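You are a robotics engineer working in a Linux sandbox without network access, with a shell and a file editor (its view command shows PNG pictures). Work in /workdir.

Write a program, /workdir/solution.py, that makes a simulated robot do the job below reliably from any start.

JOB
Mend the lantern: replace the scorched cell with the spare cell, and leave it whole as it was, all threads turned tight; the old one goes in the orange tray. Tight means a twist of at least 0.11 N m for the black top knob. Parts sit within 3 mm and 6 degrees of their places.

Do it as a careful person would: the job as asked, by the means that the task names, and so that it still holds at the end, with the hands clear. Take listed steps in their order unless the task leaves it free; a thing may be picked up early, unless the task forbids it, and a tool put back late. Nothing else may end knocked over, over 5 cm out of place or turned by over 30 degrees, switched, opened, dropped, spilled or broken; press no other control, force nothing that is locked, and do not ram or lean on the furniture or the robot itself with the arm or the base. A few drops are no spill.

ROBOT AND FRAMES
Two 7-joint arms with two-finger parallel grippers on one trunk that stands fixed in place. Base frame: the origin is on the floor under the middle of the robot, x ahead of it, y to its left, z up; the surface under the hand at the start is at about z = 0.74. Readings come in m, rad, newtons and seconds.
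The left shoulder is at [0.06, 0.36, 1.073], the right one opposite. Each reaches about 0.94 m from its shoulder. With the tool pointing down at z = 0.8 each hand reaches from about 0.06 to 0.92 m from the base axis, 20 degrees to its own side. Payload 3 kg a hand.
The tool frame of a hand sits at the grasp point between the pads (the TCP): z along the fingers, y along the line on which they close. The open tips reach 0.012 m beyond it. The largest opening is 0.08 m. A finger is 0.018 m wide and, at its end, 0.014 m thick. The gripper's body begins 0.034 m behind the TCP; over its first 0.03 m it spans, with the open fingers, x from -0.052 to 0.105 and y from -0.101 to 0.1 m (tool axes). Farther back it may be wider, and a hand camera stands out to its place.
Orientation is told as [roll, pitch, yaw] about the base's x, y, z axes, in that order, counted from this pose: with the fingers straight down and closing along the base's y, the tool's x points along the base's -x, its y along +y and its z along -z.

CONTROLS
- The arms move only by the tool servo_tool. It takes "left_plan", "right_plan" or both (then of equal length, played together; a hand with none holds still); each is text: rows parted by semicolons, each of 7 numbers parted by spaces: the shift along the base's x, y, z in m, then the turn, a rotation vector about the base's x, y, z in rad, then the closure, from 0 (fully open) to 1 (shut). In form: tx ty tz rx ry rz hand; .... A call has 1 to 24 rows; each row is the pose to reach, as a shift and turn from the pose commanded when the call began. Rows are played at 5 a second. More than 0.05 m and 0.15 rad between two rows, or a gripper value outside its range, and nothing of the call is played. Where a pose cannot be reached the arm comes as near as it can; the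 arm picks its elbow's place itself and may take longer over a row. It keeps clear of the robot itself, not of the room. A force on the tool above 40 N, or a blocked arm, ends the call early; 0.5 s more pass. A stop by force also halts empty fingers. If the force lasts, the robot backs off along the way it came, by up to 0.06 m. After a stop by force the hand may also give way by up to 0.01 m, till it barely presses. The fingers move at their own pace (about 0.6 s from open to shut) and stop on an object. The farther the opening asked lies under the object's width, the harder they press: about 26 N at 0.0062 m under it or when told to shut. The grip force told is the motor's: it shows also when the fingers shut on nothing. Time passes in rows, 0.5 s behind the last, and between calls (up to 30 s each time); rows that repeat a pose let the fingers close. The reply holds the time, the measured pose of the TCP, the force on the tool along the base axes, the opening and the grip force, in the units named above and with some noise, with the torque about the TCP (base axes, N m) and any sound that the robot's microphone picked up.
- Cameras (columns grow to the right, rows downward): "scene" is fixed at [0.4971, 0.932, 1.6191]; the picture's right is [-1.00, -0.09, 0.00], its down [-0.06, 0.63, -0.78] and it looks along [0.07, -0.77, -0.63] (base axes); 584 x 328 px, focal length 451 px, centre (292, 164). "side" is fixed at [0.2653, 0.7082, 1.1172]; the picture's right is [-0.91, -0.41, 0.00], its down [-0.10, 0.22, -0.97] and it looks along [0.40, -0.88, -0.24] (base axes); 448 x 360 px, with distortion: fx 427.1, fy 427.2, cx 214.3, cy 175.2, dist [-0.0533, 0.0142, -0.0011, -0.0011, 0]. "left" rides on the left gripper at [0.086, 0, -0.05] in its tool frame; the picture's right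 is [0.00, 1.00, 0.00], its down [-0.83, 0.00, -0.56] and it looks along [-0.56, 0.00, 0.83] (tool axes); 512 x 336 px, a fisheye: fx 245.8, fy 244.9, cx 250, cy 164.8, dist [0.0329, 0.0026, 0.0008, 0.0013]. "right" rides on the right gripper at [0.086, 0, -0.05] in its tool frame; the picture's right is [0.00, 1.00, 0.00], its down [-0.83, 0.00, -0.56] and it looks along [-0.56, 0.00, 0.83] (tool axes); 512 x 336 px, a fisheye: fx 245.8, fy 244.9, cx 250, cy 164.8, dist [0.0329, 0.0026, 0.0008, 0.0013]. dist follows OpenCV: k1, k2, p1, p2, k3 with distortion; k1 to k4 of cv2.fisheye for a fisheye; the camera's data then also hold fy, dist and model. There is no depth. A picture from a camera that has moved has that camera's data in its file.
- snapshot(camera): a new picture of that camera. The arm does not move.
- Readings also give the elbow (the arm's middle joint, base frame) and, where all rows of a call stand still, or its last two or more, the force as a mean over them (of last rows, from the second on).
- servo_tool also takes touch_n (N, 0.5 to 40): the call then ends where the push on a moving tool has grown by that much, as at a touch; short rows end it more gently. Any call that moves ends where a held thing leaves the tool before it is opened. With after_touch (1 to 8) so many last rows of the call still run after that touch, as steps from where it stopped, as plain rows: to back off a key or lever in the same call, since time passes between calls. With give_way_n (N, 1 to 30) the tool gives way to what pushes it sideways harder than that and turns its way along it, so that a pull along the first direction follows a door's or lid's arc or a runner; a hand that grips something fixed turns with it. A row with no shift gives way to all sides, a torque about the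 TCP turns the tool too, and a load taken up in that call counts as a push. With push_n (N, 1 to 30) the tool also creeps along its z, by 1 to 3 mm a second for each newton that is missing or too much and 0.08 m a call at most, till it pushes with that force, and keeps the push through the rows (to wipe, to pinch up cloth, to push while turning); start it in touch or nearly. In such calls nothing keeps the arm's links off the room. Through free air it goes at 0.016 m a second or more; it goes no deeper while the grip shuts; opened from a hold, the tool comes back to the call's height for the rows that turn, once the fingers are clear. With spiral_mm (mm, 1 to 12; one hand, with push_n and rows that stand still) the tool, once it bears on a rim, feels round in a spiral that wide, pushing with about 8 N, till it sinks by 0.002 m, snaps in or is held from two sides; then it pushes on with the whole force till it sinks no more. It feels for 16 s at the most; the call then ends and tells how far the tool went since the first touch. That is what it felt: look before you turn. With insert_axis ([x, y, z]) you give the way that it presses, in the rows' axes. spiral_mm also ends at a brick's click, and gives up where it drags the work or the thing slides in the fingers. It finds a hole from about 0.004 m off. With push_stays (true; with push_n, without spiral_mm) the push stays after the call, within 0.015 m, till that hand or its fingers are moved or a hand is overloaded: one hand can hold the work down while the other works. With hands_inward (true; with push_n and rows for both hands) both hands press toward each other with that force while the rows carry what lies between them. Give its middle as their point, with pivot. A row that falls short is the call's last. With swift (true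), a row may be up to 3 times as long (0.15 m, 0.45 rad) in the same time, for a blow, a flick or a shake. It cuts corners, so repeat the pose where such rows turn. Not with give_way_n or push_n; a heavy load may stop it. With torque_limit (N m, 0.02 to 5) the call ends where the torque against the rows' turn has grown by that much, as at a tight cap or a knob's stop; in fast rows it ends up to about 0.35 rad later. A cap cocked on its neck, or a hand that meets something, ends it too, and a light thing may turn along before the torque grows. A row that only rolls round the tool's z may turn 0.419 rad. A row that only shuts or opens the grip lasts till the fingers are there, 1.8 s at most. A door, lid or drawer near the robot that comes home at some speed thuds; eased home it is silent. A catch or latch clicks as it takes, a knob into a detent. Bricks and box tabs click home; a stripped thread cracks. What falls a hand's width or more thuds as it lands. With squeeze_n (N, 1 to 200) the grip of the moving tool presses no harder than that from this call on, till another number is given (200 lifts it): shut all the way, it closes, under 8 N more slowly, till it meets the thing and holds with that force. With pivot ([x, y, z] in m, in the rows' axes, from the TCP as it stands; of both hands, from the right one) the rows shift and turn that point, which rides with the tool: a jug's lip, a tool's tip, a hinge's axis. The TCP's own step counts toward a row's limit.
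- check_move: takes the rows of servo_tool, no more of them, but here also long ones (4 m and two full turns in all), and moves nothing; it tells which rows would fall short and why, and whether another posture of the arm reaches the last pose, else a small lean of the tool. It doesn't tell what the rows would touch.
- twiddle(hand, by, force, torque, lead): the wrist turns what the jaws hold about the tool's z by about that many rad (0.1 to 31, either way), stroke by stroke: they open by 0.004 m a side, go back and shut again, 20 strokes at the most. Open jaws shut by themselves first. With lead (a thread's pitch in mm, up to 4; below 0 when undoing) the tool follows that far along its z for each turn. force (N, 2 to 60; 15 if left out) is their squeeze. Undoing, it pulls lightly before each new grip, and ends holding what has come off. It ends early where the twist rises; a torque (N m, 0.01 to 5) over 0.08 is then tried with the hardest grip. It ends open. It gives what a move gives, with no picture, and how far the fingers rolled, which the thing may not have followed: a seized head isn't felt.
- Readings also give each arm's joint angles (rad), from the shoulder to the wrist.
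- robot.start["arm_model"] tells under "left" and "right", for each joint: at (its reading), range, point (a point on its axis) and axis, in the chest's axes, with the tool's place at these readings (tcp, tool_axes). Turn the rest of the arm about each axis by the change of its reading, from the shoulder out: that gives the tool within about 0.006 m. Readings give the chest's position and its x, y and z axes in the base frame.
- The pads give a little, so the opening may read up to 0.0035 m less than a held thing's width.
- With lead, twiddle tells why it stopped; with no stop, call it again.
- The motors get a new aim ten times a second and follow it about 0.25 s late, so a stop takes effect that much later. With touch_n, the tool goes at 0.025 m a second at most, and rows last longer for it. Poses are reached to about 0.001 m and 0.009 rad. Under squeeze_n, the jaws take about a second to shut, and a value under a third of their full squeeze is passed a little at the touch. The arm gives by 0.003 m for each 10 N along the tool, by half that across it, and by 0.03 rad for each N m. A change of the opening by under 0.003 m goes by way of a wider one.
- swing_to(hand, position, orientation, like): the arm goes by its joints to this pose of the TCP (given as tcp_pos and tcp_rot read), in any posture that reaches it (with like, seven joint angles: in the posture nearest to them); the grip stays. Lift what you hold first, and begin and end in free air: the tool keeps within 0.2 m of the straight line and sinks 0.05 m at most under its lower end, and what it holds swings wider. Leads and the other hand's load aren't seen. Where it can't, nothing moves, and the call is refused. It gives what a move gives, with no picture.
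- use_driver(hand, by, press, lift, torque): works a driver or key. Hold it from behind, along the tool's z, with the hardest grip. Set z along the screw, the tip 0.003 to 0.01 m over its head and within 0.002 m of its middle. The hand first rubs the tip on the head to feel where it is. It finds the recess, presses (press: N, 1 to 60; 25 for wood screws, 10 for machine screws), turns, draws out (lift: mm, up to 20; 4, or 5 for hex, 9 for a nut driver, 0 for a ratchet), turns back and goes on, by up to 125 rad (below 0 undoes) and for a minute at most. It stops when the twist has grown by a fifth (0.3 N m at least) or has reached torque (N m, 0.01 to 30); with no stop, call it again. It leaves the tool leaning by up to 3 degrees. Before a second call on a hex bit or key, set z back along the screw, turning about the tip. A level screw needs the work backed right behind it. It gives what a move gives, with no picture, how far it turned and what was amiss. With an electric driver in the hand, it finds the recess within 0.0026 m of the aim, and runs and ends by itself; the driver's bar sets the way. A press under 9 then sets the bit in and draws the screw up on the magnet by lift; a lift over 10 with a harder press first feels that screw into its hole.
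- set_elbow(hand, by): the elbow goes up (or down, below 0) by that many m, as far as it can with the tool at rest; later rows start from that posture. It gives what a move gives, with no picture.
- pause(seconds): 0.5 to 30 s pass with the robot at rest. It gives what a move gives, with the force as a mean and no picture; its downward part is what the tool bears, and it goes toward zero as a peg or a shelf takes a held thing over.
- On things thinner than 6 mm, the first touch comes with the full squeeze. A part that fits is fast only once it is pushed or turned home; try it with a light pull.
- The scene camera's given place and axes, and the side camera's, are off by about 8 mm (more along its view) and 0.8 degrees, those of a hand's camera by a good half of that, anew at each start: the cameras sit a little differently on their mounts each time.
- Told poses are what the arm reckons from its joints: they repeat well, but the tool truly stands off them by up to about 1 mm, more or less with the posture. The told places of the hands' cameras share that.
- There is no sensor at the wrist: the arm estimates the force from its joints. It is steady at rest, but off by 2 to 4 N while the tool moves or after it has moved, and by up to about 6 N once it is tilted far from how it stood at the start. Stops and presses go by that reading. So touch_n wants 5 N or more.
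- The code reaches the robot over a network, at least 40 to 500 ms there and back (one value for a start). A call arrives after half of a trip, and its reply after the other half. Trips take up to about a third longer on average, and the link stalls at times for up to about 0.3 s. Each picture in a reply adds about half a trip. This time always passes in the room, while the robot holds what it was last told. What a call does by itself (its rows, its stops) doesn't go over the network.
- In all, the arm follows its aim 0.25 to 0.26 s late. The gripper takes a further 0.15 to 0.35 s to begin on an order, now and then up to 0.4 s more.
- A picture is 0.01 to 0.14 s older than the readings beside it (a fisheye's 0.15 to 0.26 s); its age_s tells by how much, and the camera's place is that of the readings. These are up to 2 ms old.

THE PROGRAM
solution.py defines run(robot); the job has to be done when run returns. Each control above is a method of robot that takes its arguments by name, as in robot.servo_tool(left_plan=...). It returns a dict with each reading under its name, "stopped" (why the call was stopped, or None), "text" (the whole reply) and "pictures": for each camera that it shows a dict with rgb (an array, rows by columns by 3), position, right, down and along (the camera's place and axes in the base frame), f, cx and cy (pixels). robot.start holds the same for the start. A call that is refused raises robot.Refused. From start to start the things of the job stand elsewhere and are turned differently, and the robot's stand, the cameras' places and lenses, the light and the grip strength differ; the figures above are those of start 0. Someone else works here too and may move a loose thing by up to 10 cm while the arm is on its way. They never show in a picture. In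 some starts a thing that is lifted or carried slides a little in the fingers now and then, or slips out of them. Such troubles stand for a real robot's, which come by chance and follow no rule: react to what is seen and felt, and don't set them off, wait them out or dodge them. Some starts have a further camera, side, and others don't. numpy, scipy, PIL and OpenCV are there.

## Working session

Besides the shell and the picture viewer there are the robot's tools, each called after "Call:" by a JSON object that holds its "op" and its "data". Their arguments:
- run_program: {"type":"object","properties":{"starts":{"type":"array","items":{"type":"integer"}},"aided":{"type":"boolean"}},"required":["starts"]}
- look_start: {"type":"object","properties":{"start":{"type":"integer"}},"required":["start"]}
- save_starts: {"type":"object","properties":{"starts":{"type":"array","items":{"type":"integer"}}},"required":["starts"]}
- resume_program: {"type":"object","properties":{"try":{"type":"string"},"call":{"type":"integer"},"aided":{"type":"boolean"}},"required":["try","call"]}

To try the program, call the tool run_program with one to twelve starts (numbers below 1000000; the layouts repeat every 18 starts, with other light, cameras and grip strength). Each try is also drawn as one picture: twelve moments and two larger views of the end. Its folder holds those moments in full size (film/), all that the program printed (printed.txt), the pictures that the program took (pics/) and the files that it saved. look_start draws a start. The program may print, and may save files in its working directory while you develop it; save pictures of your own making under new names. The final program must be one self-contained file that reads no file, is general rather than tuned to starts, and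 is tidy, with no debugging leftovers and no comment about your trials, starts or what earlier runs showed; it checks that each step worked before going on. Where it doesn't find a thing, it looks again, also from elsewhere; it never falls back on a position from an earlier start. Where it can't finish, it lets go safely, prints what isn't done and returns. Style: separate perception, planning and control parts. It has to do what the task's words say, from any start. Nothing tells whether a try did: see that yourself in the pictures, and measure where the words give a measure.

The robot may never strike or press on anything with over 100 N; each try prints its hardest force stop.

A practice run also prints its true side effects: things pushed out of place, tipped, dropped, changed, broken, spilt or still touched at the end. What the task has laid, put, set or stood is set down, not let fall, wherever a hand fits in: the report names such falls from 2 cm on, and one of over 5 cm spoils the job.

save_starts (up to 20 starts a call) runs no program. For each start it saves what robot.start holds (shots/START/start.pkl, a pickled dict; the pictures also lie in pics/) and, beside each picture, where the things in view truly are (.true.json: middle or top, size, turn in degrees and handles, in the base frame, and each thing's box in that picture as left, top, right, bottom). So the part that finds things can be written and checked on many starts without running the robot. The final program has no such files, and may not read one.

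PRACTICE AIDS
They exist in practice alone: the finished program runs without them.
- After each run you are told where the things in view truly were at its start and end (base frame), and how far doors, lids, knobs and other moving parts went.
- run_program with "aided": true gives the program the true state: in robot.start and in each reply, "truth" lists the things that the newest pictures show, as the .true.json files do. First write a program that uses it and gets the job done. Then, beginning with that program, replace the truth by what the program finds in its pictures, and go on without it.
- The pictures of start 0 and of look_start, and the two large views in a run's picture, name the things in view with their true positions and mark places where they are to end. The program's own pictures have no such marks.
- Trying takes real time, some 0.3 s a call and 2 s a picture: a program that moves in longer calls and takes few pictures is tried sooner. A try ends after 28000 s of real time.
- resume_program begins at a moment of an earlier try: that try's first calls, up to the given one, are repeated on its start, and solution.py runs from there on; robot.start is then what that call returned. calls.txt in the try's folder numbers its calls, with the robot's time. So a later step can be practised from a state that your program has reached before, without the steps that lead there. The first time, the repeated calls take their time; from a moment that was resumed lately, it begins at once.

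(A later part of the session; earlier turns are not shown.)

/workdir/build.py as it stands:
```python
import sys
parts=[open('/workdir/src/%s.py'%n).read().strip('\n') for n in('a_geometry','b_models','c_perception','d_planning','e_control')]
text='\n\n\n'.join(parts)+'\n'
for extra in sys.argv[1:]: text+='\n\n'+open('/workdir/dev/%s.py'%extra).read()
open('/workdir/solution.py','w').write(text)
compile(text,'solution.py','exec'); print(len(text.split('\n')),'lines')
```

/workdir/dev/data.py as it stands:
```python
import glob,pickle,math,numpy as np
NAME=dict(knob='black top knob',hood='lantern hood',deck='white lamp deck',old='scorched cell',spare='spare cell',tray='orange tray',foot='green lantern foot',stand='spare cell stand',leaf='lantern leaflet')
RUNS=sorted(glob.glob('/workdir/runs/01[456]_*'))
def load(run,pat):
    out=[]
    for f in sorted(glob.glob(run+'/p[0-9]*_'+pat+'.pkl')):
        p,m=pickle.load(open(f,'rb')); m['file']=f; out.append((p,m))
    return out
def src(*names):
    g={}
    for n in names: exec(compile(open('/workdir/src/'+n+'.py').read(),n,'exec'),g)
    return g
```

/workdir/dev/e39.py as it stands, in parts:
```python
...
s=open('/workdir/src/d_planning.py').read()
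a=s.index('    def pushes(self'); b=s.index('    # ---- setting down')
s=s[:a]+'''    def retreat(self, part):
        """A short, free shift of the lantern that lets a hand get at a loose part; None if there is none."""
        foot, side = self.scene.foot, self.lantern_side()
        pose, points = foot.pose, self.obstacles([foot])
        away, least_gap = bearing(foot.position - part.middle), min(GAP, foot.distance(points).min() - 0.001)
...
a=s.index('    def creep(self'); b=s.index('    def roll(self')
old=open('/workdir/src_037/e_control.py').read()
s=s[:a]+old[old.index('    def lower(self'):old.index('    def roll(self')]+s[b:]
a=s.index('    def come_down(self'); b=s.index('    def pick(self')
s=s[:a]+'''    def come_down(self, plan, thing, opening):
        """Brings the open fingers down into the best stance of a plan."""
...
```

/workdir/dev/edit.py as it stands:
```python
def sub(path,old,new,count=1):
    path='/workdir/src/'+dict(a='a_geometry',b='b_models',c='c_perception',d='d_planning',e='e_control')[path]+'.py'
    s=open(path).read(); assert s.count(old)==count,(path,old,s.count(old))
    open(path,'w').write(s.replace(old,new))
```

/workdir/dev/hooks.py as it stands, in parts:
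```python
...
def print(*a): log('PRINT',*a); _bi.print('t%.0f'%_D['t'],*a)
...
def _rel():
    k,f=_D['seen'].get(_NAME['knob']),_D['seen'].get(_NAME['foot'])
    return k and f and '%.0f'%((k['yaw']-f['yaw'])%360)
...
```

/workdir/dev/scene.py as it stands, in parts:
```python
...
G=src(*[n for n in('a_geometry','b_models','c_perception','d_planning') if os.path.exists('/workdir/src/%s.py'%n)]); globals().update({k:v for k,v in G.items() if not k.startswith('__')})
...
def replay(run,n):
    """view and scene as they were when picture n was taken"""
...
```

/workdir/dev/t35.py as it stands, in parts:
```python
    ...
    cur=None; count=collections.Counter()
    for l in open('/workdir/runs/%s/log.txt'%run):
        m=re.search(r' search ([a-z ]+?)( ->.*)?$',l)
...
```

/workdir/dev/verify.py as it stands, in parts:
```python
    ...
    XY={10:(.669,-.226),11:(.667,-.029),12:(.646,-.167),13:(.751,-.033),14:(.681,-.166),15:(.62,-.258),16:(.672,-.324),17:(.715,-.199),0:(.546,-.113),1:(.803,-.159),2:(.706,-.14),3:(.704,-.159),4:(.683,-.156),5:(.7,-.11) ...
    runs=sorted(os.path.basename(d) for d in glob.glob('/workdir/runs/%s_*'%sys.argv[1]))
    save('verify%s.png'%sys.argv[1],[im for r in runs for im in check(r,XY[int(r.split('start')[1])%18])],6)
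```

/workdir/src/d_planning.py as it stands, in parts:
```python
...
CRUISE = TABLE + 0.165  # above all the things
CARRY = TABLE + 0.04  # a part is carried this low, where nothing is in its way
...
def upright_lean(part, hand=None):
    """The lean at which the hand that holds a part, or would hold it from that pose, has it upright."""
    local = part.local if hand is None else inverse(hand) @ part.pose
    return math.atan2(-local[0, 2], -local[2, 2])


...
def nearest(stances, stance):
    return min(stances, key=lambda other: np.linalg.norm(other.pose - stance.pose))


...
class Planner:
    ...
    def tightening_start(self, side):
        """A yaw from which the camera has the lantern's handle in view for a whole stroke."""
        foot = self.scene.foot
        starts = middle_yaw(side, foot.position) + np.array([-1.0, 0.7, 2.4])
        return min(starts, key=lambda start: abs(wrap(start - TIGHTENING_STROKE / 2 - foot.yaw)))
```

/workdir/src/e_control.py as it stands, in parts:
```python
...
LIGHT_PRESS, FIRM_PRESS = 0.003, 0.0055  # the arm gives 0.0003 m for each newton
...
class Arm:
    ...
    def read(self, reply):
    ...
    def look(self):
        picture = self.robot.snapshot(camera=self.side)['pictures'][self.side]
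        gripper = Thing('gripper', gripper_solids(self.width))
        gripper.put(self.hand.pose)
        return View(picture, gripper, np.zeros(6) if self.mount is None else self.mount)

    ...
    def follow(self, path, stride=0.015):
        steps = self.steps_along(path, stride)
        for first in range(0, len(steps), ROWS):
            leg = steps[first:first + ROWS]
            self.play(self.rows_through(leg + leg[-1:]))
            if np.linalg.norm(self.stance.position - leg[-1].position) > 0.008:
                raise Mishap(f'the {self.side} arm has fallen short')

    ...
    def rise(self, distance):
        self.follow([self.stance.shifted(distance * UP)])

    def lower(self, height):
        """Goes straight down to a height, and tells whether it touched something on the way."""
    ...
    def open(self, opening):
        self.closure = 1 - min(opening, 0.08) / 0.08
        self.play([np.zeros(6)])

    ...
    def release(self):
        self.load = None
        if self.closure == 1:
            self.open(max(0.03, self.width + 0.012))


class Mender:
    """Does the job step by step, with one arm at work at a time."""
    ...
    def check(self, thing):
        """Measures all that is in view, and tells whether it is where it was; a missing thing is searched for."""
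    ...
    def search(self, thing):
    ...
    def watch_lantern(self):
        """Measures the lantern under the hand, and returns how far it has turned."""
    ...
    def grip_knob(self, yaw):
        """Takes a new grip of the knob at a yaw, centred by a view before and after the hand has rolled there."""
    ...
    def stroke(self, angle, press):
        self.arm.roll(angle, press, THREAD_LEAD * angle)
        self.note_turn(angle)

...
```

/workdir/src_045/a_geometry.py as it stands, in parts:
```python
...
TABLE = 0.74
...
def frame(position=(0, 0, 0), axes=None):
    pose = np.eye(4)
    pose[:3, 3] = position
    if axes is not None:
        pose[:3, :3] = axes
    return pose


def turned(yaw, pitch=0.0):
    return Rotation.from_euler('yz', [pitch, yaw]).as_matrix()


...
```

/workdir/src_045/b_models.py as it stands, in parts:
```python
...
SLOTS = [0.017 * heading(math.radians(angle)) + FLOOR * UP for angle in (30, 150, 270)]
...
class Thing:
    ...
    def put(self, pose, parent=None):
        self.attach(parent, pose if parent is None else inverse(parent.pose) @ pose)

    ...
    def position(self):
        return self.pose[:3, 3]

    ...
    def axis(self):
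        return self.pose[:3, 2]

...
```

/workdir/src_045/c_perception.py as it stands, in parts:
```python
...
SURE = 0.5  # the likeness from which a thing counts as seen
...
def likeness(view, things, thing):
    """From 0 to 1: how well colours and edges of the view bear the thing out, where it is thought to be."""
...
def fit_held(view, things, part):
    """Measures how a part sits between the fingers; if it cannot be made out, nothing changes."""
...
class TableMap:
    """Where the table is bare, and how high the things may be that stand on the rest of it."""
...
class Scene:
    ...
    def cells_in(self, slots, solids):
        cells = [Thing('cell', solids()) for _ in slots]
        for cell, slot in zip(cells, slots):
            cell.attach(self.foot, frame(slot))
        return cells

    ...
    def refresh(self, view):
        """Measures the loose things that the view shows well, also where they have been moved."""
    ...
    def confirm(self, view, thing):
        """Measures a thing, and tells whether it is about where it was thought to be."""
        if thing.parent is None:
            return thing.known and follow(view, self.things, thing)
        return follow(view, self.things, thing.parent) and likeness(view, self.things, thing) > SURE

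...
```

```bash
cd /workdir/dev; cat > t43.py <<'E'
from scene import *
import glob,collections
out=[]
for d in sorted(glob.glob('/workdir/runs/%s_*'%sys.argv[1])):
    run=os.path.basename(d)
    if not os.path.exists(d+'/log.txt'): continue
    L=open(d+'/log.txt').read().split('\n'); n=None
    for l in L:
        if 'look p' in l: n=int(l.split('look p')[1][:3])
        if ' check ' not in l or '->' not in l or n is None: continue
        name=l.split(' check ')[1].split(' ->')[0]
        try: v,S,m=replay(run,n)
        except Exception: continue
        for k in('knob','hood','deck','old','spare'):
            t=getattr(S,k); a=m['all'].get(NAME[k])
            if not t.known or a is None or NAME[k] not in m['seen']: continue
            if t.parent is v.hand: ok=fit_held(v,S.things,t); kind='held'
            elif t.parent is None and t.name==name: ok=follow(v,S.things,t); kind='close' if np.linalg.norm(t.middle-m['pos'])<.1+t.height/2 else 'far'
            else: continue
            tilt=math.degrees(math.acos(np.clip(t.axis[2],-1,1)))
            out.append((run,n,k,kind,ok,likeness(v,S.things,t),tilt,a.get('tilt',0),np.linalg.norm(t.middle-a['centre']),math.degrees(upright_lean(t)-t.lean) if kind=='held' else 0))
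pickle.dump(out,open('lik%s.pkl'%sys.argv[1],'wb')); print(len(out))
E
export OMP_NUM_THREADS=1; time (python t43.py 042 & python t43.py 041 & wait)
cat > t44.py <<'E'
import pickle,numpy as np,collections
R=pickle.load(open('lik041.pkl','rb'))+pickle.load(open('lik042.pkl','rb')); G=collections.defaultdict(list)
for run,n,k,kind,ok,lik,tilt,true,err,lean in R:
    if kind!='held' and not ok: continue
    up=(abs(lean)<5) if kind=='held' else tilt<25
    G[kind,k,'up' if up else 'other','right' if abs(tilt-true)<15 and err<.008 else 'WRONG'].append(lik)
for key in sorted(G):
    x=np.array(G[key]); print(*key,len(x),np.sort(x).round(2) if len(x)<12 else np.percentile(x,[0,5,25,50]).round(2))
E
python t44.py
```

```text
445
481
close deck other WRONG 2 [0.51 0.57]
close deck other right 12 [0.73 0.75 0.77 0.82]
close deck up right 56 [0.78 0.88 0.91 0.93]
close hood up right 40 [0.88 0.89 0.92 0.94]
close knob other WRONG 4 [0.6  0.61 0.76 0.85]
close knob other right 37 [0.51 0.67 0.78 0.86]
close knob up WRONG 4 [0.54 0.68 0.7  0.81]
close knob up right 39 [0.8  0.82 0.9  0.93]
close old other right 14 [0.67 0.75 0.79 0.8 ]
close spare other right 41 [0.7  0.8  0.85 0.91]
close spare up right 41 [0.82 0.85 0.86 0.88]
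far deck other WRONG 5 [0.52 0.52 0.56 0.6  0.61]
far deck other right 9 [0.68 0.72 0.77 0.77 0.8  0.82 0.85 0.86 0.93]
far deck up right 45 [0.86 0.9  0.92 0.92]
far knob other WRONG 4 [0.56 0.61 0.71 0.78]
far knob other right 29 [0.63 0.78 0.91 0.93]
far knob up WRONG 2 [0.72 0.9 ]
far knob up right 20 [0.89 0.91 0.93 0.93]
far spare other right 30 [0.76 0.8  0.84 0.87]
far spare up right 28 [0.58 0.61 0.67 0.72]
held deck other right 30 [0.13 0.17 0.68 0.76]
held deck up right 71 [0.79 0.83 0.89 0.93]
held hood up right 74 [0.79 0.82 0.86 0.88]
held knob other WRONG 7 [0.16 0.18 0.26 0.85 0.87 0.88 0.93]
held knob other right 56 [0.33 0.71 0.79 0.87]
held knob up WRONG 5 [0.22 0.25 0.26 0.31 0.39]
held knob up right 64 [0.52 0.63 0.92 0.95]
held old up right 28 [0.65 0.73 0.81 0.84]
held spare other right 28 [0.31 0.53 0.67 0.74]
held spare up right 92 [0.76 0.79 0.86 0.89]
real	1m29.373s
user	2m34.058s
sys	0m1.752s
```

```bash
cd /workdir/dev; python - <<'E'
from edit import sub
sub('c','''SURE = 0.5  # the likeness from which a thing counts as seen
''','''SURE = 0.5  # the likeness from which a thing counts as seen
CLEAR = 0.83  # the likeness from which one close view also tells which way up a part is
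''')
sub('e','''        floor = CARRY if self.arm.load else CRUISE
        for _ in range(4):''','''        floor, least = CARRY if self.arm.load else CRUISE, CLEAR
        for _ in range(5):''')
sub('e','''            if not self.arm.lower(goal.position[2] + gap) and self.check(thing):
                return nearest(plan() or [goal], goal)
''','''            if not self.arm.lower(goal.position[2] + gap) and self.check(thing, least):
                return nearest(plan() or [goal], goal)
            least = SURE
''')
sub('e','''    def check(self, thing):
        """Measures all that is in view, and tells whether it is where it was; a missing thing is searched for."""
        before = {other: other.middle for other in self.scene.loose}
        view = self.arm.look()
        if self.arm.load:
            fit_held(view, self.scene.things, self.arm.load)
        self.scene.refresh(view)
        if thing and not self.scene.confirm(view, thing):
            self.search(thing)
            return False
        return all(np.linalg.norm(other.middle - was) < 0.012 for other, was in before.items())
''','''    def check(self, thing, least=SURE):
        """Measures all that is in view, and tells whether it is where it was.

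        The thing is searched for if it is missing. So is a loose part that may have tipped over: one that has
        moved, or has less likeness than the least.
        """
        scene = self.scene
        before = {other: other.middle for other in scene.loose}
        view = self.arm.look()
        if self.arm.load:
            fit_held(view, scene.things, self.arm.load)
        scene.refresh(view)
        missing = thing and not scene.confirm(view, thing)
        moved = [other for other, was in before.items() if np.linalg.norm(other.middle - was) > 0.012]
        if missing or (thing in scene.strewn and (thing in moved or likeness(view, scene.things, thing) < least)):
            self.search(thing)
            return False
        return not moved
''')
E
cd ..; python build.py hooks; awk 'length>120{print FILENAME": "FNR}' src/*.py
```

```text
2196 lines
```

Call:
{"op": "run_program", "data": {"starts": [225,222], "aided": true}}

```text
start 225: the program ran to its end; ended at 964 s after 610 calls; force stops 0; side effects: none; picture: runs/046_start225/film.png
truly, at the start (base frame, m): green lantern foot middle [0.792, -0.139, 0.806], turned -59.0 degrees; spare cell middle [0.823, -0.388, 0.772], turned 135.0 degrees; lantern hood middle [0.805, -0.161, 0.809], turned -59.0 degrees; black top knob middle [0.805, -0.161, 0.874], turned -59.0 degrees; scrap top [0.83, 0.074, 0.744], turned -90.0 degrees; orange tray middle [0.83, 0.074, 0.754], turned -90.0 degrees; spare cell stand middle [0.73, -0.376, 0.752], turned -90.0 degrees
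truly, at the end (base frame, m): green lantern foot middle [0.792, -0.139, 0.806], turned -61.0 degrees; spare cell middle [0.79, -0.17, 0.786], turned 106.0 degrees; lantern hood middle [0.804, -0.162, 0.809], turned -61.0 degrees; black top knob middle [0.804, -0.162, 0.874], turned 33.0 degrees; scorched cell middle [0.834, 0.076, 0.753], turned 99.0 degrees; scrap top [0.83, 0.074, 0.744], turned -90.0 degrees; copper link middle [0.505, 0.65, 0.745], turned -90.0 degrees; black terminal lug middle [0.58, 0.654, 0.76], turned -90.0 degrees
t259 Trouble: the knob has slipped out of the fingers.
t885 The knob is tight: it took about 0.28 N m.
t964 The lantern is mended.

start 222: the program ran to its end; ended at 1061 s after 694 calls; force stops 0; side effects: none; picture: runs/046_start222/film.png
truly, at the start (base frame, m): green lantern foot middle [0.699, -0.035, 0.806], turned -169.0 degrees; spare cell middle [0.659, -0.384, 0.772], turned 90.0 degrees; lantern hood middle [0.673, -0.04, 0.809], turned -169.0 degrees; black top knob middle [0.673, -0.04, 0.874], turned -169.0 degrees; scrap top [0.83, 0.124, 0.744], turned -90.0 degrees; spare cell stand middle [0.73, -0.326, 0.752], turned -90.0 degrees; lantern leaflet middle [0.988, -0.208, 0.873], turned -93.0 degrees; orange tray middle [0.83, 0.124, 0.754], turned -90.0 degrees
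truly, at the end (base frame, m): green lantern foot middle [0.697, -0.035, 0.806], turned -169.0 degrees; spare cell middle [0.668, -0.024, 0.786], turned -86.0 degrees; lantern hood middle [0.671, -0.041, 0.809], turned -168.0 degrees; black top knob middle [0.671, -0.04, 0.874], turned -80.0 degrees; scorched cell middle [0.837, 0.121, 0.753], turned 73.0 degrees; scrap top [0.83, 0.124, 0.744], turned -90.0 degrees; copper link middle [0.505, 0.7, 0.745], turned -90.0 degrees
t990 The knob is tight: it took about 0.35 N m.
t1061 The lantern is mended.
```

```bash
cd /workdir; grep -hE "search .*->" runs/046_start22*/log.txt | cut -c1-60; awk '$1>=378 && $1<=387' runs/045_start225/calls.txt | tr '\n' ';'; python - <<'E'
import pickle,base64,glob,zlib,numpy as np
mp=open('/workdir/runs/046_start225/map.pkl','rb').read()
m=pickle.load(open(sorted(glob.glob('/workdir/runs/046_start225/p*_v.pkl'))[-1],'rb'))[1]
print(m['mount'],m['seat'],{k:v[1] for k,v in m['state'].items()})
blob=base64.b64encode(zlib.compress(pickle.dumps((mp,m['mount'],m['seat'],m['state'])))).decode()
open('/workdir/dev/res225.py','w').write('''# ---- resume in the state before the knob goes back on (development only)
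import base64 as _b64, zlib as _zl
def _steps(self):
    mp,mount,seat,state=_pk.loads(_zl.decompress(_b64.b64decode(%r)))
    S=self.scene; S.map=TableMap.__new__(TableMap); vars(S.map).update(_pk.loads(mp))
    self.arm=self.arms['right']; self.arm.mount=mount
    S.old.seat=S.spare.seat=seat; S.cells=S.cells_in([s for s in SLOTS if np.linalg.norm(s-seat)>.001],good_cell_solids)
    S.foot.put(frame((.801,-.164,TABLE),turned(math.radians(-60)))); S.tray.put(state['tray'][0]); S.old.put(state['old'][0],S.tray); S.seat(S.spare)
    S.knob.put(frame((.64,-.22,TABLE)))
    return _steps0(self)[9:]
_steps0=Mender.steps; Mender.steps=_steps
'''%blob)
E
python build.py hooks res225
```

```text
t574 c369    search spare cell -> None knob[1.3 -1.9 -0.1] h
t1020 c668  search hood -> None old[1.3 0.3 -4.6] tilt90/90 
t1032 c677  search knob -> None old[1.3 0.3 -4.6] tilt90/90 
t1052 c690  search scorched cell -> None old[2.1 2.6 -4.7] t
t282 c183  search knob -> None knob[-0.3 0.1 -0.1] spare[-0.
t910 c580  search hood -> None old[-1.8 1.5 -5.3] tilt90/90 
t923 c589  search knob -> None old[-2.1 1.6 -5.3] tilt90/90 
t945 c604  search scorched cell -> None old[-0.5 0.2 0.2] ti
378 619.2 s servo_tool;379 621.0 s servo_tool;380 621.4 s snapshot;381 623.3 s servo_tool;382 625.7 s servo_tool;383 627.1 s servo_tool;384 631.9 s servo_tool;385 636.6 s servo_tool;386 637.0 s snapshot;387 637.9 s check_move;[ 0.00135547 -0.00447443  0.00076958 -0.0005152  -0.00641892 -0.00208154] [-3.12284934e-18 -1.70000000e-02  1.40000000e-02] {'knob': 'lantern', 'hood': 'lantern', 'deck': 'lantern', 'old': 'tray', 'spare': 'lantern', 'tray': None, 'foot': None}
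2209 lines
```

Call:
{"op": "resume_program", "data": {"try": "045_start225", "call": 386, "aided": true}}

```text
start 225: the program ran to its end; ended at 1196 s after 345 calls; force stops 0; side effects: none; picture: runs/047_start225/film.png
truly, at the start (base frame, m): green lantern foot middle [0.792, -0.139, 0.806], turned -59.0 degrees; spare cell middle [0.823, -0.388, 0.772], turned 135.0 degrees; lantern hood middle [0.805, -0.161, 0.809], turned -59.0 degrees; black top knob middle [0.805, -0.161, 0.874], turned -59.0 degrees; scrap top [0.83, 0.074, 0.744], turned -90.0 degrees; orange tray middle [0.83, 0.074, 0.754], turned -90.0 degrees; spare cell stand middle [0.73, -0.376, 0.752], turned -90.0 degrees
truly, at the end (base frame, m): green lantern foot middle [0.787, -0.142, 0.806], turned -62.0 degrees; spare cell middle [0.785, -0.173, 0.786], turned 105.0 degrees; lantern hood middle [0.8, -0.165, 0.809], turned -62.0 degrees; black top knob middle [0.799, -0.165, 0.874], turned -28.0 degrees; scorched cell middle [0.834, 0.076, 0.753], turned 100.0 degrees; scrap top [0.83, 0.074, 0.744], turned -90.0 degrees; copper link middle [0.505, 0.65, 0.745], turned -90.0 degrees; black terminal lug middle [0.58, 0.654, 0.76], turned -90.0 degrees
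t1134 The knob is tight: it took about 0.18 N m.
t1196 The lantern is mended.
```

```bash
cd /workdir; grep -vE "look p|lower |approach|watch_lantern|  ! " runs/047_start225/log.txt | sed -E 's/ (hood|old|tray|spare|foot)\[[^]]*\]( tilt[0-9\/]*)?//g' | cut -c1-120 | head -42; python build.py; cp -r src src_048; cp solution.py solution_048.py
```

```text
t637 c0 screw_on
t637 c0  insert knob 0.0062
t637 c0   pick knob
t641 c4    search knob
t662 c19    search knob -> None knob[-0.8 -0.6 -0.1] tilt180/180 y-0/-60 cpu5.7
t662 c19    check knob -> False knob[-0.8 -0.6 -0.1] tilt180/180 y-0/-60 cpu6.3
t674 c24    check knob -> True knob[-0.2 -0.7 -0.1] tilt180/180 y-0/-60 cpu0.2
t690 c30    check knob 0.8300 -> True knob[-0.3 -0.7 -0.1] tilt180/180 y-0/-60 cpu0.2
t705 c40    grip knob -> None w0.0275 cpu0.0
t706 c42      fit_held True [-0.4 -0.2 -0.6] lean129.4
t706 c42    check None -> True knob*[0.5 -0. -0.2] tilt180/180 y-0/-60 cpu0.1
t706 c42   park knob right
t718 c48      fit_held True [-0.8  0.8  0.4] lean129.4
t718 c48    check None -> True knob*[-0.5 -0.1 0.6] tilt112/112 y-0/-60 cpu0.1
t729 c53    check knob -> True knob[1.2 -1.2 0.3] tilt90/90 y-0/-60 cpu0.2
t729 c53   pick knob
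t738 c59    check knob -> True knob[-1.2 0.6 1. ] tilt90/90 y-1/-60 cpu0.3
t756 c66    search knob
t785 c84    search knob -> None knob[-0.7 0.5 1. ] tilt90/90 y-0/-60 cpu7.5
t785 c84    check knob 0.8300 -> False knob[-0.7 0.5 1. ] tilt90/90 y-0/-60 cpu7.9
t796 c88    check knob -> True knob[-0.7 0.3 1. ] tilt90/90 y-1/-60 cpu0.4
t812 c94    check knob 0.5000 -> True knob[-0.8 0.6 0.5] tilt90/90 y-0/-60 cpu0.4
t822 c98    grip knob -> None w0.0275 cpu0.0
t824 c100      fit_held True [-2.2 -0.2  1.7] lean-55.1
t824 c100    check None -> True knob*[1.8 -1.4 0.2] tilt90/90 y-1/-60 cpu0.3
t824 c100   park knob right
t841 c109      fit_held True [-1.5  0.7  0. ] lean-55.1
t841 c109    check None -> True knob*[-1.4 0.9 -2.2] tilt5/5 y-1/-60 cpu0.9
t855 c115    check knob -> True knob[-0.3 -0.2 -0.3] y-1/-60 cpu0.3
t855 c115   search knob
t884 c133   search knob -> None knob[-0.8 -0.1 -0.2] y-0/-60 cpu6.1
t884 c133   pick knob
t895 c137    check knob -> True knob[-0.6 -0.8 -0.2] y-0/-60 cpu0.4
t910 c143    check knob 0.8300 -> True knob[-0.4 -1. -0.3] y-1/-60 cpu0.5
t922 c149    grip knob -> None w0.0275 cpu0.0
t924 c151      fit_held True [ 0.1  0.3 -0.5] lean-0.0
t924 c151    check None -> True knob*[-1.5 -0.9 0.3] y-1/-60 cpu0.1
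t931 c156     fit_held True [ 0.2  0.4 -0.5] lean-0.1
t931 c156   check lantern -> True knob*[-0.9 -1.2 0.7] y0/-60 cpu0.5
t935 c159     fit_held True [-0.   0.   0.2] lean-0.1
t935 c159   check lantern 0.8300 -> True knob*[-0.9 -1.8 0.6] y-0/-60 cpu0.5
t937 c161     fit_held True [-0.2 -0.1  0.3] lean-0.2
2103 lines
```

```bash
cd /workdir/dev; python - <<'E'
from edit import sub
sub('e','''        It looks at the thing on arrival and, if a gap is given, again from that close.
''','''        It looks at the thing on arrival and, if a gap is given, again from that close; the first such look is strict.
''')
E
cd ..; python build.py; python - <<'E'
import ast,re,collections
s=open('solution.py').read(); t=ast.parse(s)
words=collections.Counter(re.findall(r'[A-Za-z_]\w*',s))
defs=[n.name for n in ast.walk(t) if isinstance(n,(ast.FunctionDef,ast.ClassDef))]+[x.id for n in t.body if isinstance(n,ast.Assign) for x in ast.walk(n) if isinstance(x,ast.Name) and isinstance(x.ctx,ast.Store)]
print('unused:',[d for d in defs if words[d]<2]); print('long:',[i+1 for i,l in enumerate(s.split('\n')) if len(l)>120])
print([l.strip() for l in s.split('\n') if re.search(r'truth|pickle|\bopen\(\'|imwrite|debug|TODO|print\(',l)])
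E
rm -rf src_048; cp -r src src_048; cp solution.py solution_048.py
```

```text
2103 lines
unused: ['run']
long: []
["print(f'Trouble: {mishap}.')", "print(f'The knob is tight: it took about {gauge.twist():.2f} N m.')", "print('Not done: ' + '; '.join(name for name, _ in steps) + '.' if steps else 'The lantern is mended.')"]
```

Call:
{"op": "run_program", "data": {"starts": [235,236,237,238,239,240,241,242,243,244,245,246]}}

```text
start 235: the program ran to its end; ended at 893 s after 586 calls; force stops 0; side effects: none; picture: runs/048_start235/film.png
truly, at the start (base frame, m): green lantern foot middle [0.796, -0.134, 0.806], turned -75.0 degrees; spare cell middle [0.577, -0.269, 0.772], turned 146.0 degrees; lantern hood middle [0.803, -0.159, 0.809], turned -75.0 degrees; black top knob middle [0.803, -0.159, 0.874], turned -75.0 degrees; scrap top [0.822, 0.036, 0.744], turned -12.0 degrees; orange tray middle [0.822, 0.036, 0.754], turned -12.0 degrees; spare cell stand middle [0.78, -0.276, 0.752], turned -90.0 degrees
truly, at the end (base frame, m): green lantern foot middle [0.796, -0.134, 0.806], turned -74.0 degrees; spare cell middle [0.786, -0.164, 0.786], turned -147.0 degrees; lantern hood middle [0.803, -0.16, 0.809], turned -74.0 degrees; black top knob middle [0.803, -0.159, 0.874], turned -2.0 degrees; scorched cell middle [0.827, 0.035, 0.753], turned 77.0 degrees; scrap top [0.822, 0.036, 0.744], turned -12.0 degrees
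The knob is tight: it took about 0.35 N m.
The lantern is mended.

start 236: the program ran to its end; ended at 1152 s after 682 calls; force stops 0; side effects: none; picture: runs/048_start236/film.png
truly, at the start (base frame, m): green lantern foot middle [0.721, -0.119, 0.806], turned -125.0 degrees; spare cell middle [0.794, -0.264, 0.772], turned -63.0 degrees; lantern hood middle [0.706, -0.14, 0.809], turned -125.0 degrees; black top knob middle [0.706, -0.14, 0.874], turned -125.0 degrees; scrap top [0.83, 0.174, 0.744], turned -90.0 degrees; spare cell stand middle [0.798, -0.304, 0.752], turned -108.0 degrees
truly, at the end (base frame, m): green lantern foot middle [0.721, -0.119, 0.806], turned -126.0 degrees; spare cell middle [0.692, -0.129, 0.786], turned -91.0 degrees; lantern hood middle [0.705, -0.139, 0.809], turned -126.0 degrees; black top knob middle [0.705, -0.14, 0.874], turned -74.0 degrees; scorched cell middle [0.837, 0.172, 0.753], turned 77.0 degrees; scrap top [0.83, 0.174, 0.744], turned -90.0 degrees
The knob is tight: it took about 0.24 N m.
The lantern is mended.

start 237: the program ran to its end; ended at 930 s after 690 calls; force stops 0; side effects: none; picture: runs/048_start237/film.png
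truly, at the start (base frame, m): green lantern foot middle [0.726, -0.144, 0.806], turned -146.0 degrees; spare cell middle [0.833, -0.19, 0.772], turned -65.0 degrees; lantern hood middle [0.704, -0.159, 0.809], turned -146.0 degrees; black top knob middle [0.704, -0.159, 0.874], turned -146.0 degrees; scrap top [0.88, 0.024, 0.744], turned -90.0 degrees
truly, at the end (base frame, m): green lantern foot middle [0.725, -0.145, 0.806], turned -146.0 degrees; spare cell middle [0.693, -0.145, 0.786], turned 146.0 degrees; lantern hood middle [0.702, -0.159, 0.809], turned -152.0 degrees; black top knob middle [0.703, -0.159, 0.874], turned -70.0 degrees; scorched cell middle [0.882, 0.024, 0.753], turned 88.0 degrees; scrap top [0.88, 0.024, 0.744], turned -90.0 degrees; copper link middle [0.555, 0.6, 0.745], turned -90.0 degrees; black terminal lug middle [0.63, 0.604, 0.76], turned -90.0 degrees
Trouble: the spare cell has slipped out of the fingers.
The knob is tight: it took about 0.16 N m.
The lantern is mended.

start 238: the program ran to its end; ended at 978 s after 687 calls; force stops 0; side effects: none; picture: runs/048_start238/film.png
truly, at the start (base frame, m): green lantern foot middle [0.693, -0.132, 0.806], turned -113.0 degrees; spare cell middle [0.805, -0.141, 0.772], turned 96.0 degrees; lantern hood middle [0.683, -0.156, 0.809], turned -113.0 degrees; black top knob middle [0.683, -0.156, 0.874], turned -113.0 degrees; scrap top [0.83, 0.174, 0.744], turned -90.0 degrees; orange tray middle [0.83, 0.174, 0.754], turned -90.0 degrees; spare cell stand middle [0.73, -0.276, 0.752], turned -90.0 degrees
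truly, at the end (base frame, m): green lantern foot middle [0.69, -0.131, 0.806], turned -106.0 degrees; spare cell middle [0.666, -0.152, 0.786], turned 137.0 degrees; lantern hood middle [0.683, -0.157, 0.809], turned -108.0 degrees; black top knob middle [0.682, -0.156, 0.874], turned -30.0 degrees; scorched cell middle [0.836, 0.172, 0.753], turned 76.0 degrees; scrap top [0.83, 0.174, 0.744], turned -90.0 degrees
The knob is tight: it took about 0.12 N m.
The lantern is mended.

start 239: the program ran to its end; ended at 839 s after 597 calls; force stops 0; side effects: none; picture: runs/048_start239/film.png
truly, at the start (base frame, m): green lantern foot middle [0.724, -0.094, 0.806], turned -141.0 degrees; spare cell middle [0.748, -0.474, 0.772], turned 117.0 degrees; lantern hood middle [0.704, -0.11, 0.809], turned -141.0 degrees; black top knob middle [0.704, -0.11, 0.874], turned -141.0 degrees; scrap top [0.83, 0.074, 0.744], turned -90.0 degrees; orange tray middle [0.83, 0.074, 0.754], turned -90.0 degrees
truly, at the end (base frame, m): green lantern foot middle [0.724, -0.096, 0.806], turned -141.0 degrees; spare cell middle [0.693, -0.099, 0.786], turned 31.0 degrees; lantern hood middle [0.703, -0.111, 0.809], turned -140.0 degrees; black top knob middle [0.704, -0.112, 0.874], turned -18.0 degrees; scorched cell middle [0.832, 0.074, 0.753], turned 99.0 degrees; scrap top [0.83, 0.074, 0.744], turned -90.0 degrees; copper link middle [0.505, 0.65, 0.745], turned -90.0 degrees; black terminal lug middle [0.58, 0.654, 0.76], turned -90.0 degrees
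The knob is tight: it took about 0.27 N m.
The lantern is mended.

start 240: the program ran to its end; ended at 1049 s after 700 calls; force stops 0; side effects: none; picture: runs/048_start240/film.png
truly, at the start (base frame, m): green lantern foot middle [0.699, -0.035, 0.806], turned -169.0 degrees; spare cell middle [0.659, -0.384, 0.772], turned 90.0 degrees; lantern hood middle [0.673, -0.04, 0.809], turned -169.0 degrees; black top knob middle [0.673, -0.04, 0.874], turned -169.0 degrees; scrap top [0.83, 0.124, 0.744], turned -90.0 degrees; spare cell stand middle [0.73, -0.326, 0.752], turned -90.0 degrees; orange tray middle [0.83, 0.124, 0.754], turned -90.0 degrees
truly, at the end (base frame, m): green lantern foot middle [0.698, -0.034, 0.806], turned -170.0 degrees; spare cell middle [0.67, -0.022, 0.786], turned -4.0 degrees; lantern hood middle [0.672, -0.038, 0.809], turned -167.0 degrees; black top knob middle [0.672, -0.039, 0.874], turned -3.0 degrees; scorched cell middle [0.837, 0.121, 0.753], turned 73.0 degrees; scrap top [0.83, 0.124, 0.744], turned -90.0 degrees; copper link middle [0.505, 0.7, 0.745], turned -90.0 degrees
The knob is tight: it took about 0.17 N m.
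The lantern is mended.

start 241: the program ran to its end; ended at 1465 s after 914 calls; force stops 0; side effects: none; picture: runs/048_start241/film.png
truly, at the start (base frame, m): green lantern foot middle [0.761, -0.098, 0.806], turned -104.0 degrees; spare cell middle [0.757, -0.262, 0.772], turned 178.0 degrees; lantern hood middle [0.755, -0.123, 0.809], turned -104.0 degrees; black top knob middle [0.755, -0.123, 0.874], turned -104.0 degrees; scrap top [0.83, 0.074, 0.744], turned -90.0 degrees; spare cell stand middle [0.73, -0.376, 0.752], turned -90.0 degrees; orange tray middle [0.83, 0.074, 0.754], turned -90.0 degrees
truly, at the end (base frame, m): green lantern foot middle [0.762, -0.097, 0.806], turned -104.0 degrees; spare cell middle [0.739, -0.118, 0.786], turned 126.0 degrees; lantern hood middle [0.756, -0.121, 0.809], turned 7.0 degrees; black top knob middle [0.756, -0.122, 0.874], turned -28.0 degrees; scorched cell middle [0.832, 0.075, 0.753], turned -81.0 degrees; scrap top [0.83, 0.074, 0.744], turned -90.0 degrees; copper link middle [0.505, 0.65, 0.745], turned -90.0 degrees; black terminal lug middle [0.58, 0.654, 0.76], turned -90.0 degrees
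Trouble: the scorched cell has slipped out of the fingers.
Trouble: the right arm has no way there.
Trouble: the scorched cell has slipped out of the fingers.
Trouble: the right arm has no way there.
Trouble: the hood has slipped out of the fingers.
The knob is tight: it took about 0.24 N m.
The lantern is mended.

start 242: the program ran to its end; ended at 926 s after 602 calls; force stops 0; side effects: none; picture: runs/048_start242/film.png
truly, at the start (base frame, m): green lantern foot middle [0.764, -0.18, 0.806], turned -76.0 degrees; spare cell middle [0.758, -0.308, 0.772], turned -165.0 degrees; lantern hood middle [0.77, -0.205, 0.809], turned -76.0 degrees; black top knob middle [0.77, -0.205, 0.874], turned -76.0 degrees; scrap top [0.83, 0.024, 0.744], turned -90.0 degrees
truly, at the end (base frame, m): green lantern foot middle [0.761, -0.183, 0.806], turned -70.0 degrees; spare cell middle [0.754, -0.213, 0.786], turned -164.0 degrees; lantern hood middle [0.769, -0.207, 0.809], turned -70.0 degrees; black top knob middle [0.77, -0.207, 0.874], turned 65.0 degrees; scorched cell middle [0.835, 0.025, 0.753], turned 97.0 degrees; scrap top [0.83, 0.024, 0.744], turned -90.0 degrees; copper link middle [0.505, 0.6, 0.745], turned -90.0 degrees; black terminal lug middle [0.58, 0.604, 0.76], turned -90.0 degrees
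The knob is tight: it took about 0.27 N m.
The lantern is mended.

start 243: the program ran to its end; ended at 871 s after 627 calls; force stops 0; side effects: none; picture: runs/048_start243/film.png
truly, at the start (base frame, m): green lantern foot middle [0.792, -0.139, 0.806], turned -59.0 degrees; spare cell middle [0.823, -0.388, 0.772], turned 135.0 degrees; lantern hood middle [0.805, -0.161, 0.809], turned -59.0 degrees; black top knob middle [0.805, -0.161, 0.874], turned -59.0 degrees; scrap top [0.83, 0.074, 0.744], turned -90.0 degrees; spare cell stand middle [0.73, -0.376, 0.752], turned -90.0 degrees; orange tray middle [0.83, 0.074, 0.754], turned -90.0 degrees
truly, at the end (base frame, m): green lantern foot middle [0.791, -0.139, 0.806], turned -59.0 degrees; spare cell middle [0.789, -0.17, 0.786], turned 108.0 degrees; lantern hood middle [0.803, -0.162, 0.809], turned -135.0 degrees; black top knob middle [0.804, -0.161, 0.874], turned 16.0 degrees; scorched cell middle [0.833, 0.075, 0.753], turned 99.0 degrees; scrap top [0.83, 0.074, 0.744], turned -90.0 degrees; copper link middle [0.505, 0.65, 0.745], turned -90.0 degrees; black terminal lug middle [0.58, 0.654, 0.76], turned -90.0 degrees
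The knob is tight: it took about 0.20 N m.
The lantern is mended.

start 244: the program ran to its end; ended at 874 s after 621 calls; force stops 0; side effects: none; picture: runs/048_start244/film.png
truly, at the start (base frame, m): green lantern foot middle [0.675, -0.201, 0.806], turned -101.0 degrees; spare cell middle [0.762, -0.278, 0.772], turned -125.0 degrees; lantern hood middle [0.669, -0.226, 0.809], turned -101.0 degrees; black top knob middle [0.669, -0.226, 0.874], turned -101.0 degrees; scrap top [0.83, -0.026, 0.744], turned -90.0 degrees; orange tray middle [0.83, -0.026, 0.754], turned -90.0 degrees
truly, at the end (base frame, m): green lantern foot middle [0.673, -0.202, 0.806], turned -102.0 degrees; spare cell middle [0.651, -0.225, 0.786], turned 143.0 degrees; lantern hood middle [0.667, -0.229, 0.809], turned -102.0 degrees; black top knob middle [0.667, -0.228, 0.874], turned 12.0 degrees; scorched cell middle [0.822, -0.031, 0.753], turned 93.0 degrees; scrap top [0.83, -0.026, 0.744], turned -90.0 degrees; copper link middle [0.505, 0.55, 0.745], turned -90.0 degrees; black terminal lug middle [0.58, 0.554, 0.76], turned -90.0 degrees; copper link middle [0.505, 0.66, 0.745], turned -90.0 degrees; red terminal lug middle [0.58, 0.651, 0.76], turned -90.0 degrees
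The knob is tight: it took about 0.26 N m.
The lantern is mended.

start 245: the program ran to its end; ended at 876 s after 662 calls; force stops 0; side effects: none; picture: runs/048_start245/film.png
truly, at the start (base frame, m): green lantern foot middle [0.668, -0.003, 0.806], turned -93.0 degrees; spare cell middle [0.718, -0.109, 0.772], turned -9.0 degrees; lantern hood middle [0.667, -0.029, 0.809], turned -93.0 degrees; black top knob middle [0.667, -0.029, 0.874], turned -93.0 degrees; scrap top [0.83, 0.174, 0.744], turned -90.0 degrees; spare cell stand middle [0.73, -0.276, 0.752], turned -90.0 degrees; lantern leaflet middle [0.927, -0.131, 0.873], turned -86.0 degrees
truly, at the end (base frame, m): green lantern foot middle [0.669, -0.004, 0.806], turned -95.0 degrees; lantern hood middle [0.666, -0.03, 0.809], turned -95.0 degrees; black top knob middle [0.666, -0.029, 0.874], turned 63.0 degrees; scorched cell middle [0.835, 0.172, 0.753], turned 76.0 degrees; scrap top [0.83, 0.174, 0.744], turned -90.0 degrees
Trouble: the lamp deck has slipped out of the fingers.
The knob is tight: it took about 0.14 N m.
The lantern is mended.

start 246: the program ran to its end; ended at 1012 s after 610 calls; force stops 0; side effects: none; picture: runs/048_start246/film.png
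truly, at the start (base frame, m): green lantern foot middle [0.636, -0.143, 0.806], turned -68.0 degrees; spare cell middle [0.781, -0.258, 0.772], turned -94.0 degrees; lantern hood middle [0.646, -0.167, 0.809], turned -68.0 degrees; black top knob middle [0.646, -0.167, 0.874], turned -68.0 degrees; scrap top [0.865, -0.095, 0.744], turned 179.0 degrees; spare cell stand middle [0.78, -0.376, 0.752], turned -90.0 degrees
truly, at the end (base frame, m): green lantern foot middle [0.634, -0.145, 0.806], turned -64.0 degrees; spare cell middle [0.63, -0.175, 0.786], turned -77.0 degrees; lantern hood middle [0.645, -0.168, 0.809], turned -64.0 degrees; black top knob middle [0.646, -0.168, 0.874], turned 7.0 degrees; scorched cell middle [0.861, -0.102, 0.753], turned 68.0 degrees; scrap top [0.865, -0.095, 0.744], turned 179.0 degrees; copper link middle [0.555, 0.65, 0.745], turned -90.0 degrees
The knob is tight: it took about 0.20 N m.
The lantern is mended.
```

```bash
cd /workdir/dev; OMP_NUM_THREADS=1 python verify.py 048; tail -45 ../runs/048_start238/calls.txt | awk '{printf "%s:%s:%s ",$1,$2,substr($4,1,5)}'
```

```text
643:915.7:servo 644:917.0:servo 645:918.0:servo 646:919.7:servo 647:920.7:servo 648:922.3:servo 649:922.4:snaps 650:923.0:snaps 651:923.3:check 652:925.6:servo 653:928.0:servo 654:930.3:servo 655:932.8:servo 656:933.9:servo 657:934.0:snaps 658:934.6:check 659:936.8:servo 660:939.0:servo 661:939.2:snaps 662:939.9:snaps 663:940.2:check 664:942.5:servo 665:944.8:servo 666:944.9:snaps 667:945.4:check 668:947.6:servo 669:949.9:servo 670:950.0:snaps 671:952.8:servo 672:955.0:servo 673:956.5:servo 674:956.7:snaps 675:957.0:check 676:959.4:servo 677:961.7:servo 678:963.5:servo 679:963.7:snaps 680:964.1:check 681:966.4:servo 682:968.6:servo 683:968.8:snaps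 684:970.8:servo 685:973.2:servo 686:975.4:servo 687:977.7:servo 
```

View /workdir/v/verify048.png

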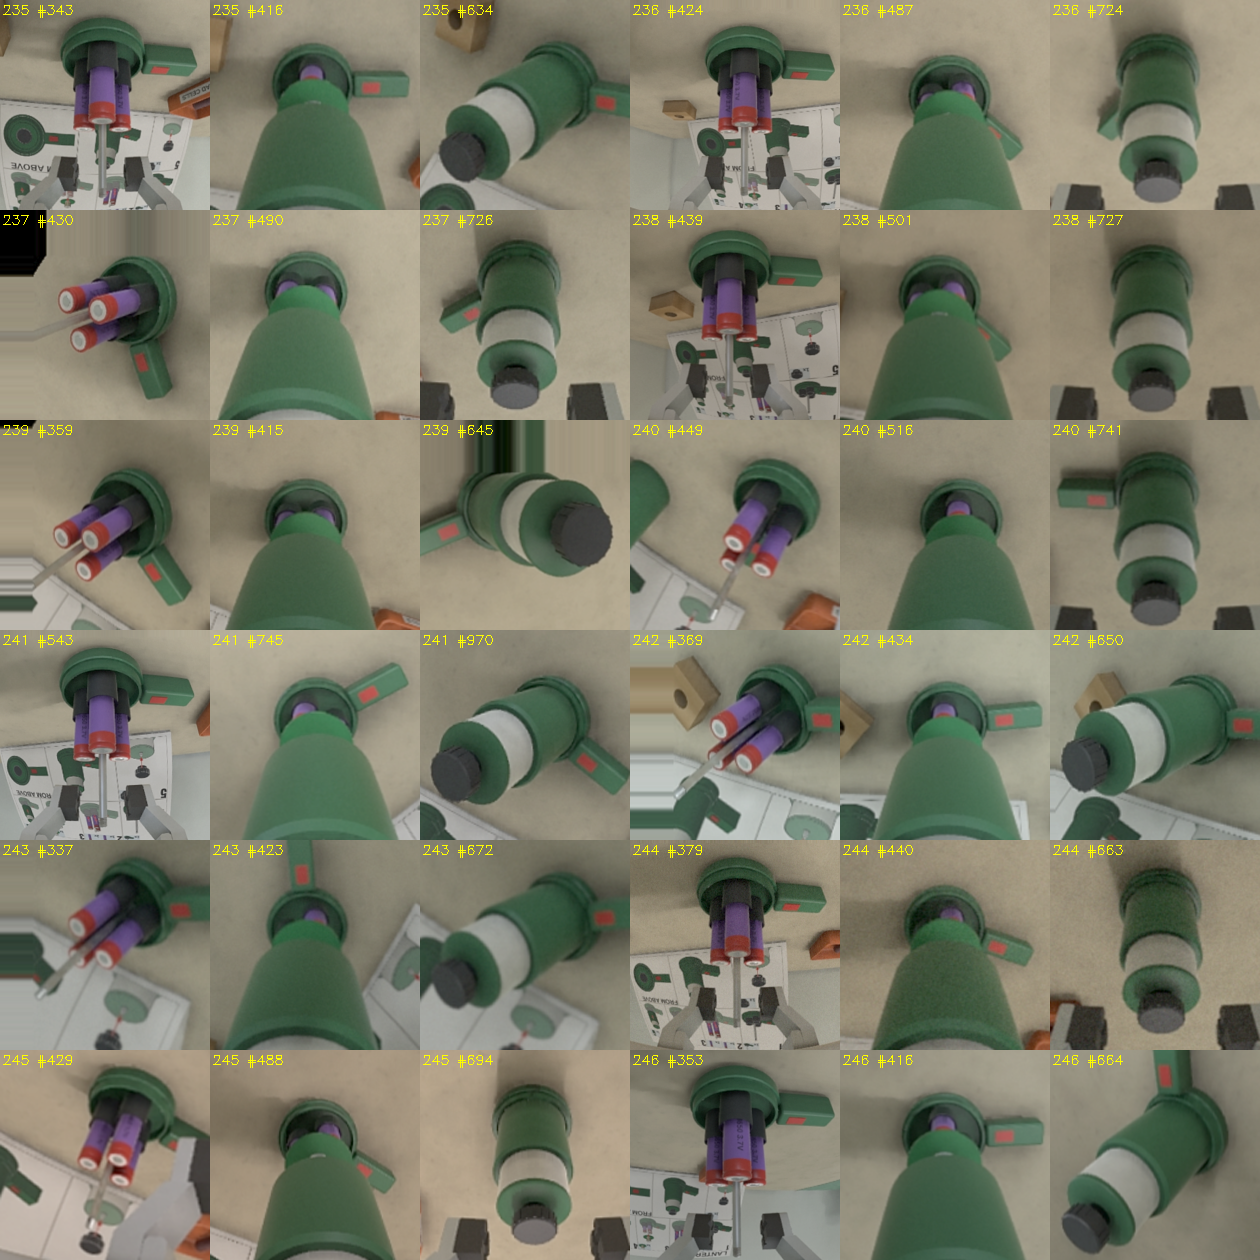

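```bash
cd /workdir; cat > dev/retorque.py <<'E'
# ---- measure the finished knob's twist (development only)
def _measure(self):
    S=self.scene; self.arm=self.arms['right']
    S.foot.put(frame((.683,-.157,TABLE),turned(math.radians(-106)))); S.spare.seat=SLOTS[2]; S.seat(S.spare)
    self.grip_knob(self.planner.tightening_start('right'))
    arm=self.arm; arm.rise(-FIRM_PRESS); self.watch_lantern()
    _bi.print('before: knob on foot',_rel(),'Tz',arm.twist)
    for _ in range(16):
        self.stroke(-.06,0); turn=self.watch_lantern()
        _bi.print('knob on foot',_rel(),'Tz %.2f'%arm.twist,'lantern turned %.1f'%math.degrees(turn))
    arm.rise(FIRM_PRESS); arm.release(); self.watch_lantern()
    _bi.print('after: knob on foot',_rel(),'Tz',arm.twist)
Mender.steps=lambda self:[('measure',partial(_measure,self))]
E
python build.py hooks retorque
```

```text
2211 lines
```

Call:
{"op": "resume_program", "data": {"try": "048_start238", "call": 687, "aided": true}}

```text
start 238: the program ran to its end; ended at 1090 s after 95 calls; force stops 0; side effects: none; picture: runs/049_start238/film.png
truly, at the start (base frame, m): green lantern foot middle [0.693, -0.132, 0.806], turned -113.0 degrees; spare cell middle [0.805, -0.141, 0.772], turned 96.0 degrees; lantern hood middle [0.683, -0.156, 0.809], turned -113.0 degrees; black top knob middle [0.683, -0.156, 0.874], turned -113.0 degrees; scrap top [0.83, 0.174, 0.744], turned -90.0 degrees; orange tray middle [0.83, 0.174, 0.754], turned -90.0 degrees; spare cell stand middle [0.73, -0.276, 0.752], turned -90.0 degrees
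truly, at the end (base frame, m): green lantern foot middle [0.695, -0.134, 0.806], turned -125.0 degrees; spare cell middle [0.667, -0.146, 0.786], turned 119.0 degrees; lantern hood middle [0.681, -0.156, 0.809], turned -126.0 degrees; black top knob middle [0.68, -0.156, 0.874], turned -54.0 degrees; scorched cell middle [0.836, 0.172, 0.753], turned 76.0 degrees; scrap top [0.83, 0.174, 0.744], turned -90.0 degrees
before: knob on foot 76 Tz 0.05
knob on foot 77 Tz 0.20 lantern turned -1.2
knob on foot 76 Tz 0.37 lantern turned -1.3
knob on foot 76 Tz 0.15 lantern turned -1.0
knob on foot 76 Tz 0.20 lantern turned -1.1
knob on foot 76 Tz 0.21 lantern turned -0.7
knob on foot 75 Tz 0.09 lantern turned -0.7
knob on foot 75 Tz 0.08 lantern turned -0.1
knob on foot 76 Tz 0.26 lantern turned -0.2
knob on foot 75 Tz 0.33 lantern turned -0.6
knob on foot 74 Tz 0.31 lantern turned -0.8
knob on foot 73 Tz 0.40 lantern turned -0.6
knob on foot 72 Tz 0.23 lantern turned -2.7
knob on foot 73 Tz 0.30 lantern turned -2.2
knob on foot 72 Tz 0.43 lantern turned -1.4
knob on foot 72 Tz 0.39 lantern turned -1.7
knob on foot 71 Tz 0.29 lantern turned -1.7
after: knob on foot 71 Tz 0.04
t1090 The lantern is mended.
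```

```bash
cd /workdir; python build.py; cmp solution.py solution_048.py && cmp solution.py runs/048_start238/solution.py && echo "clean build restored"
```

```text
2103 lines
clean build restored
```

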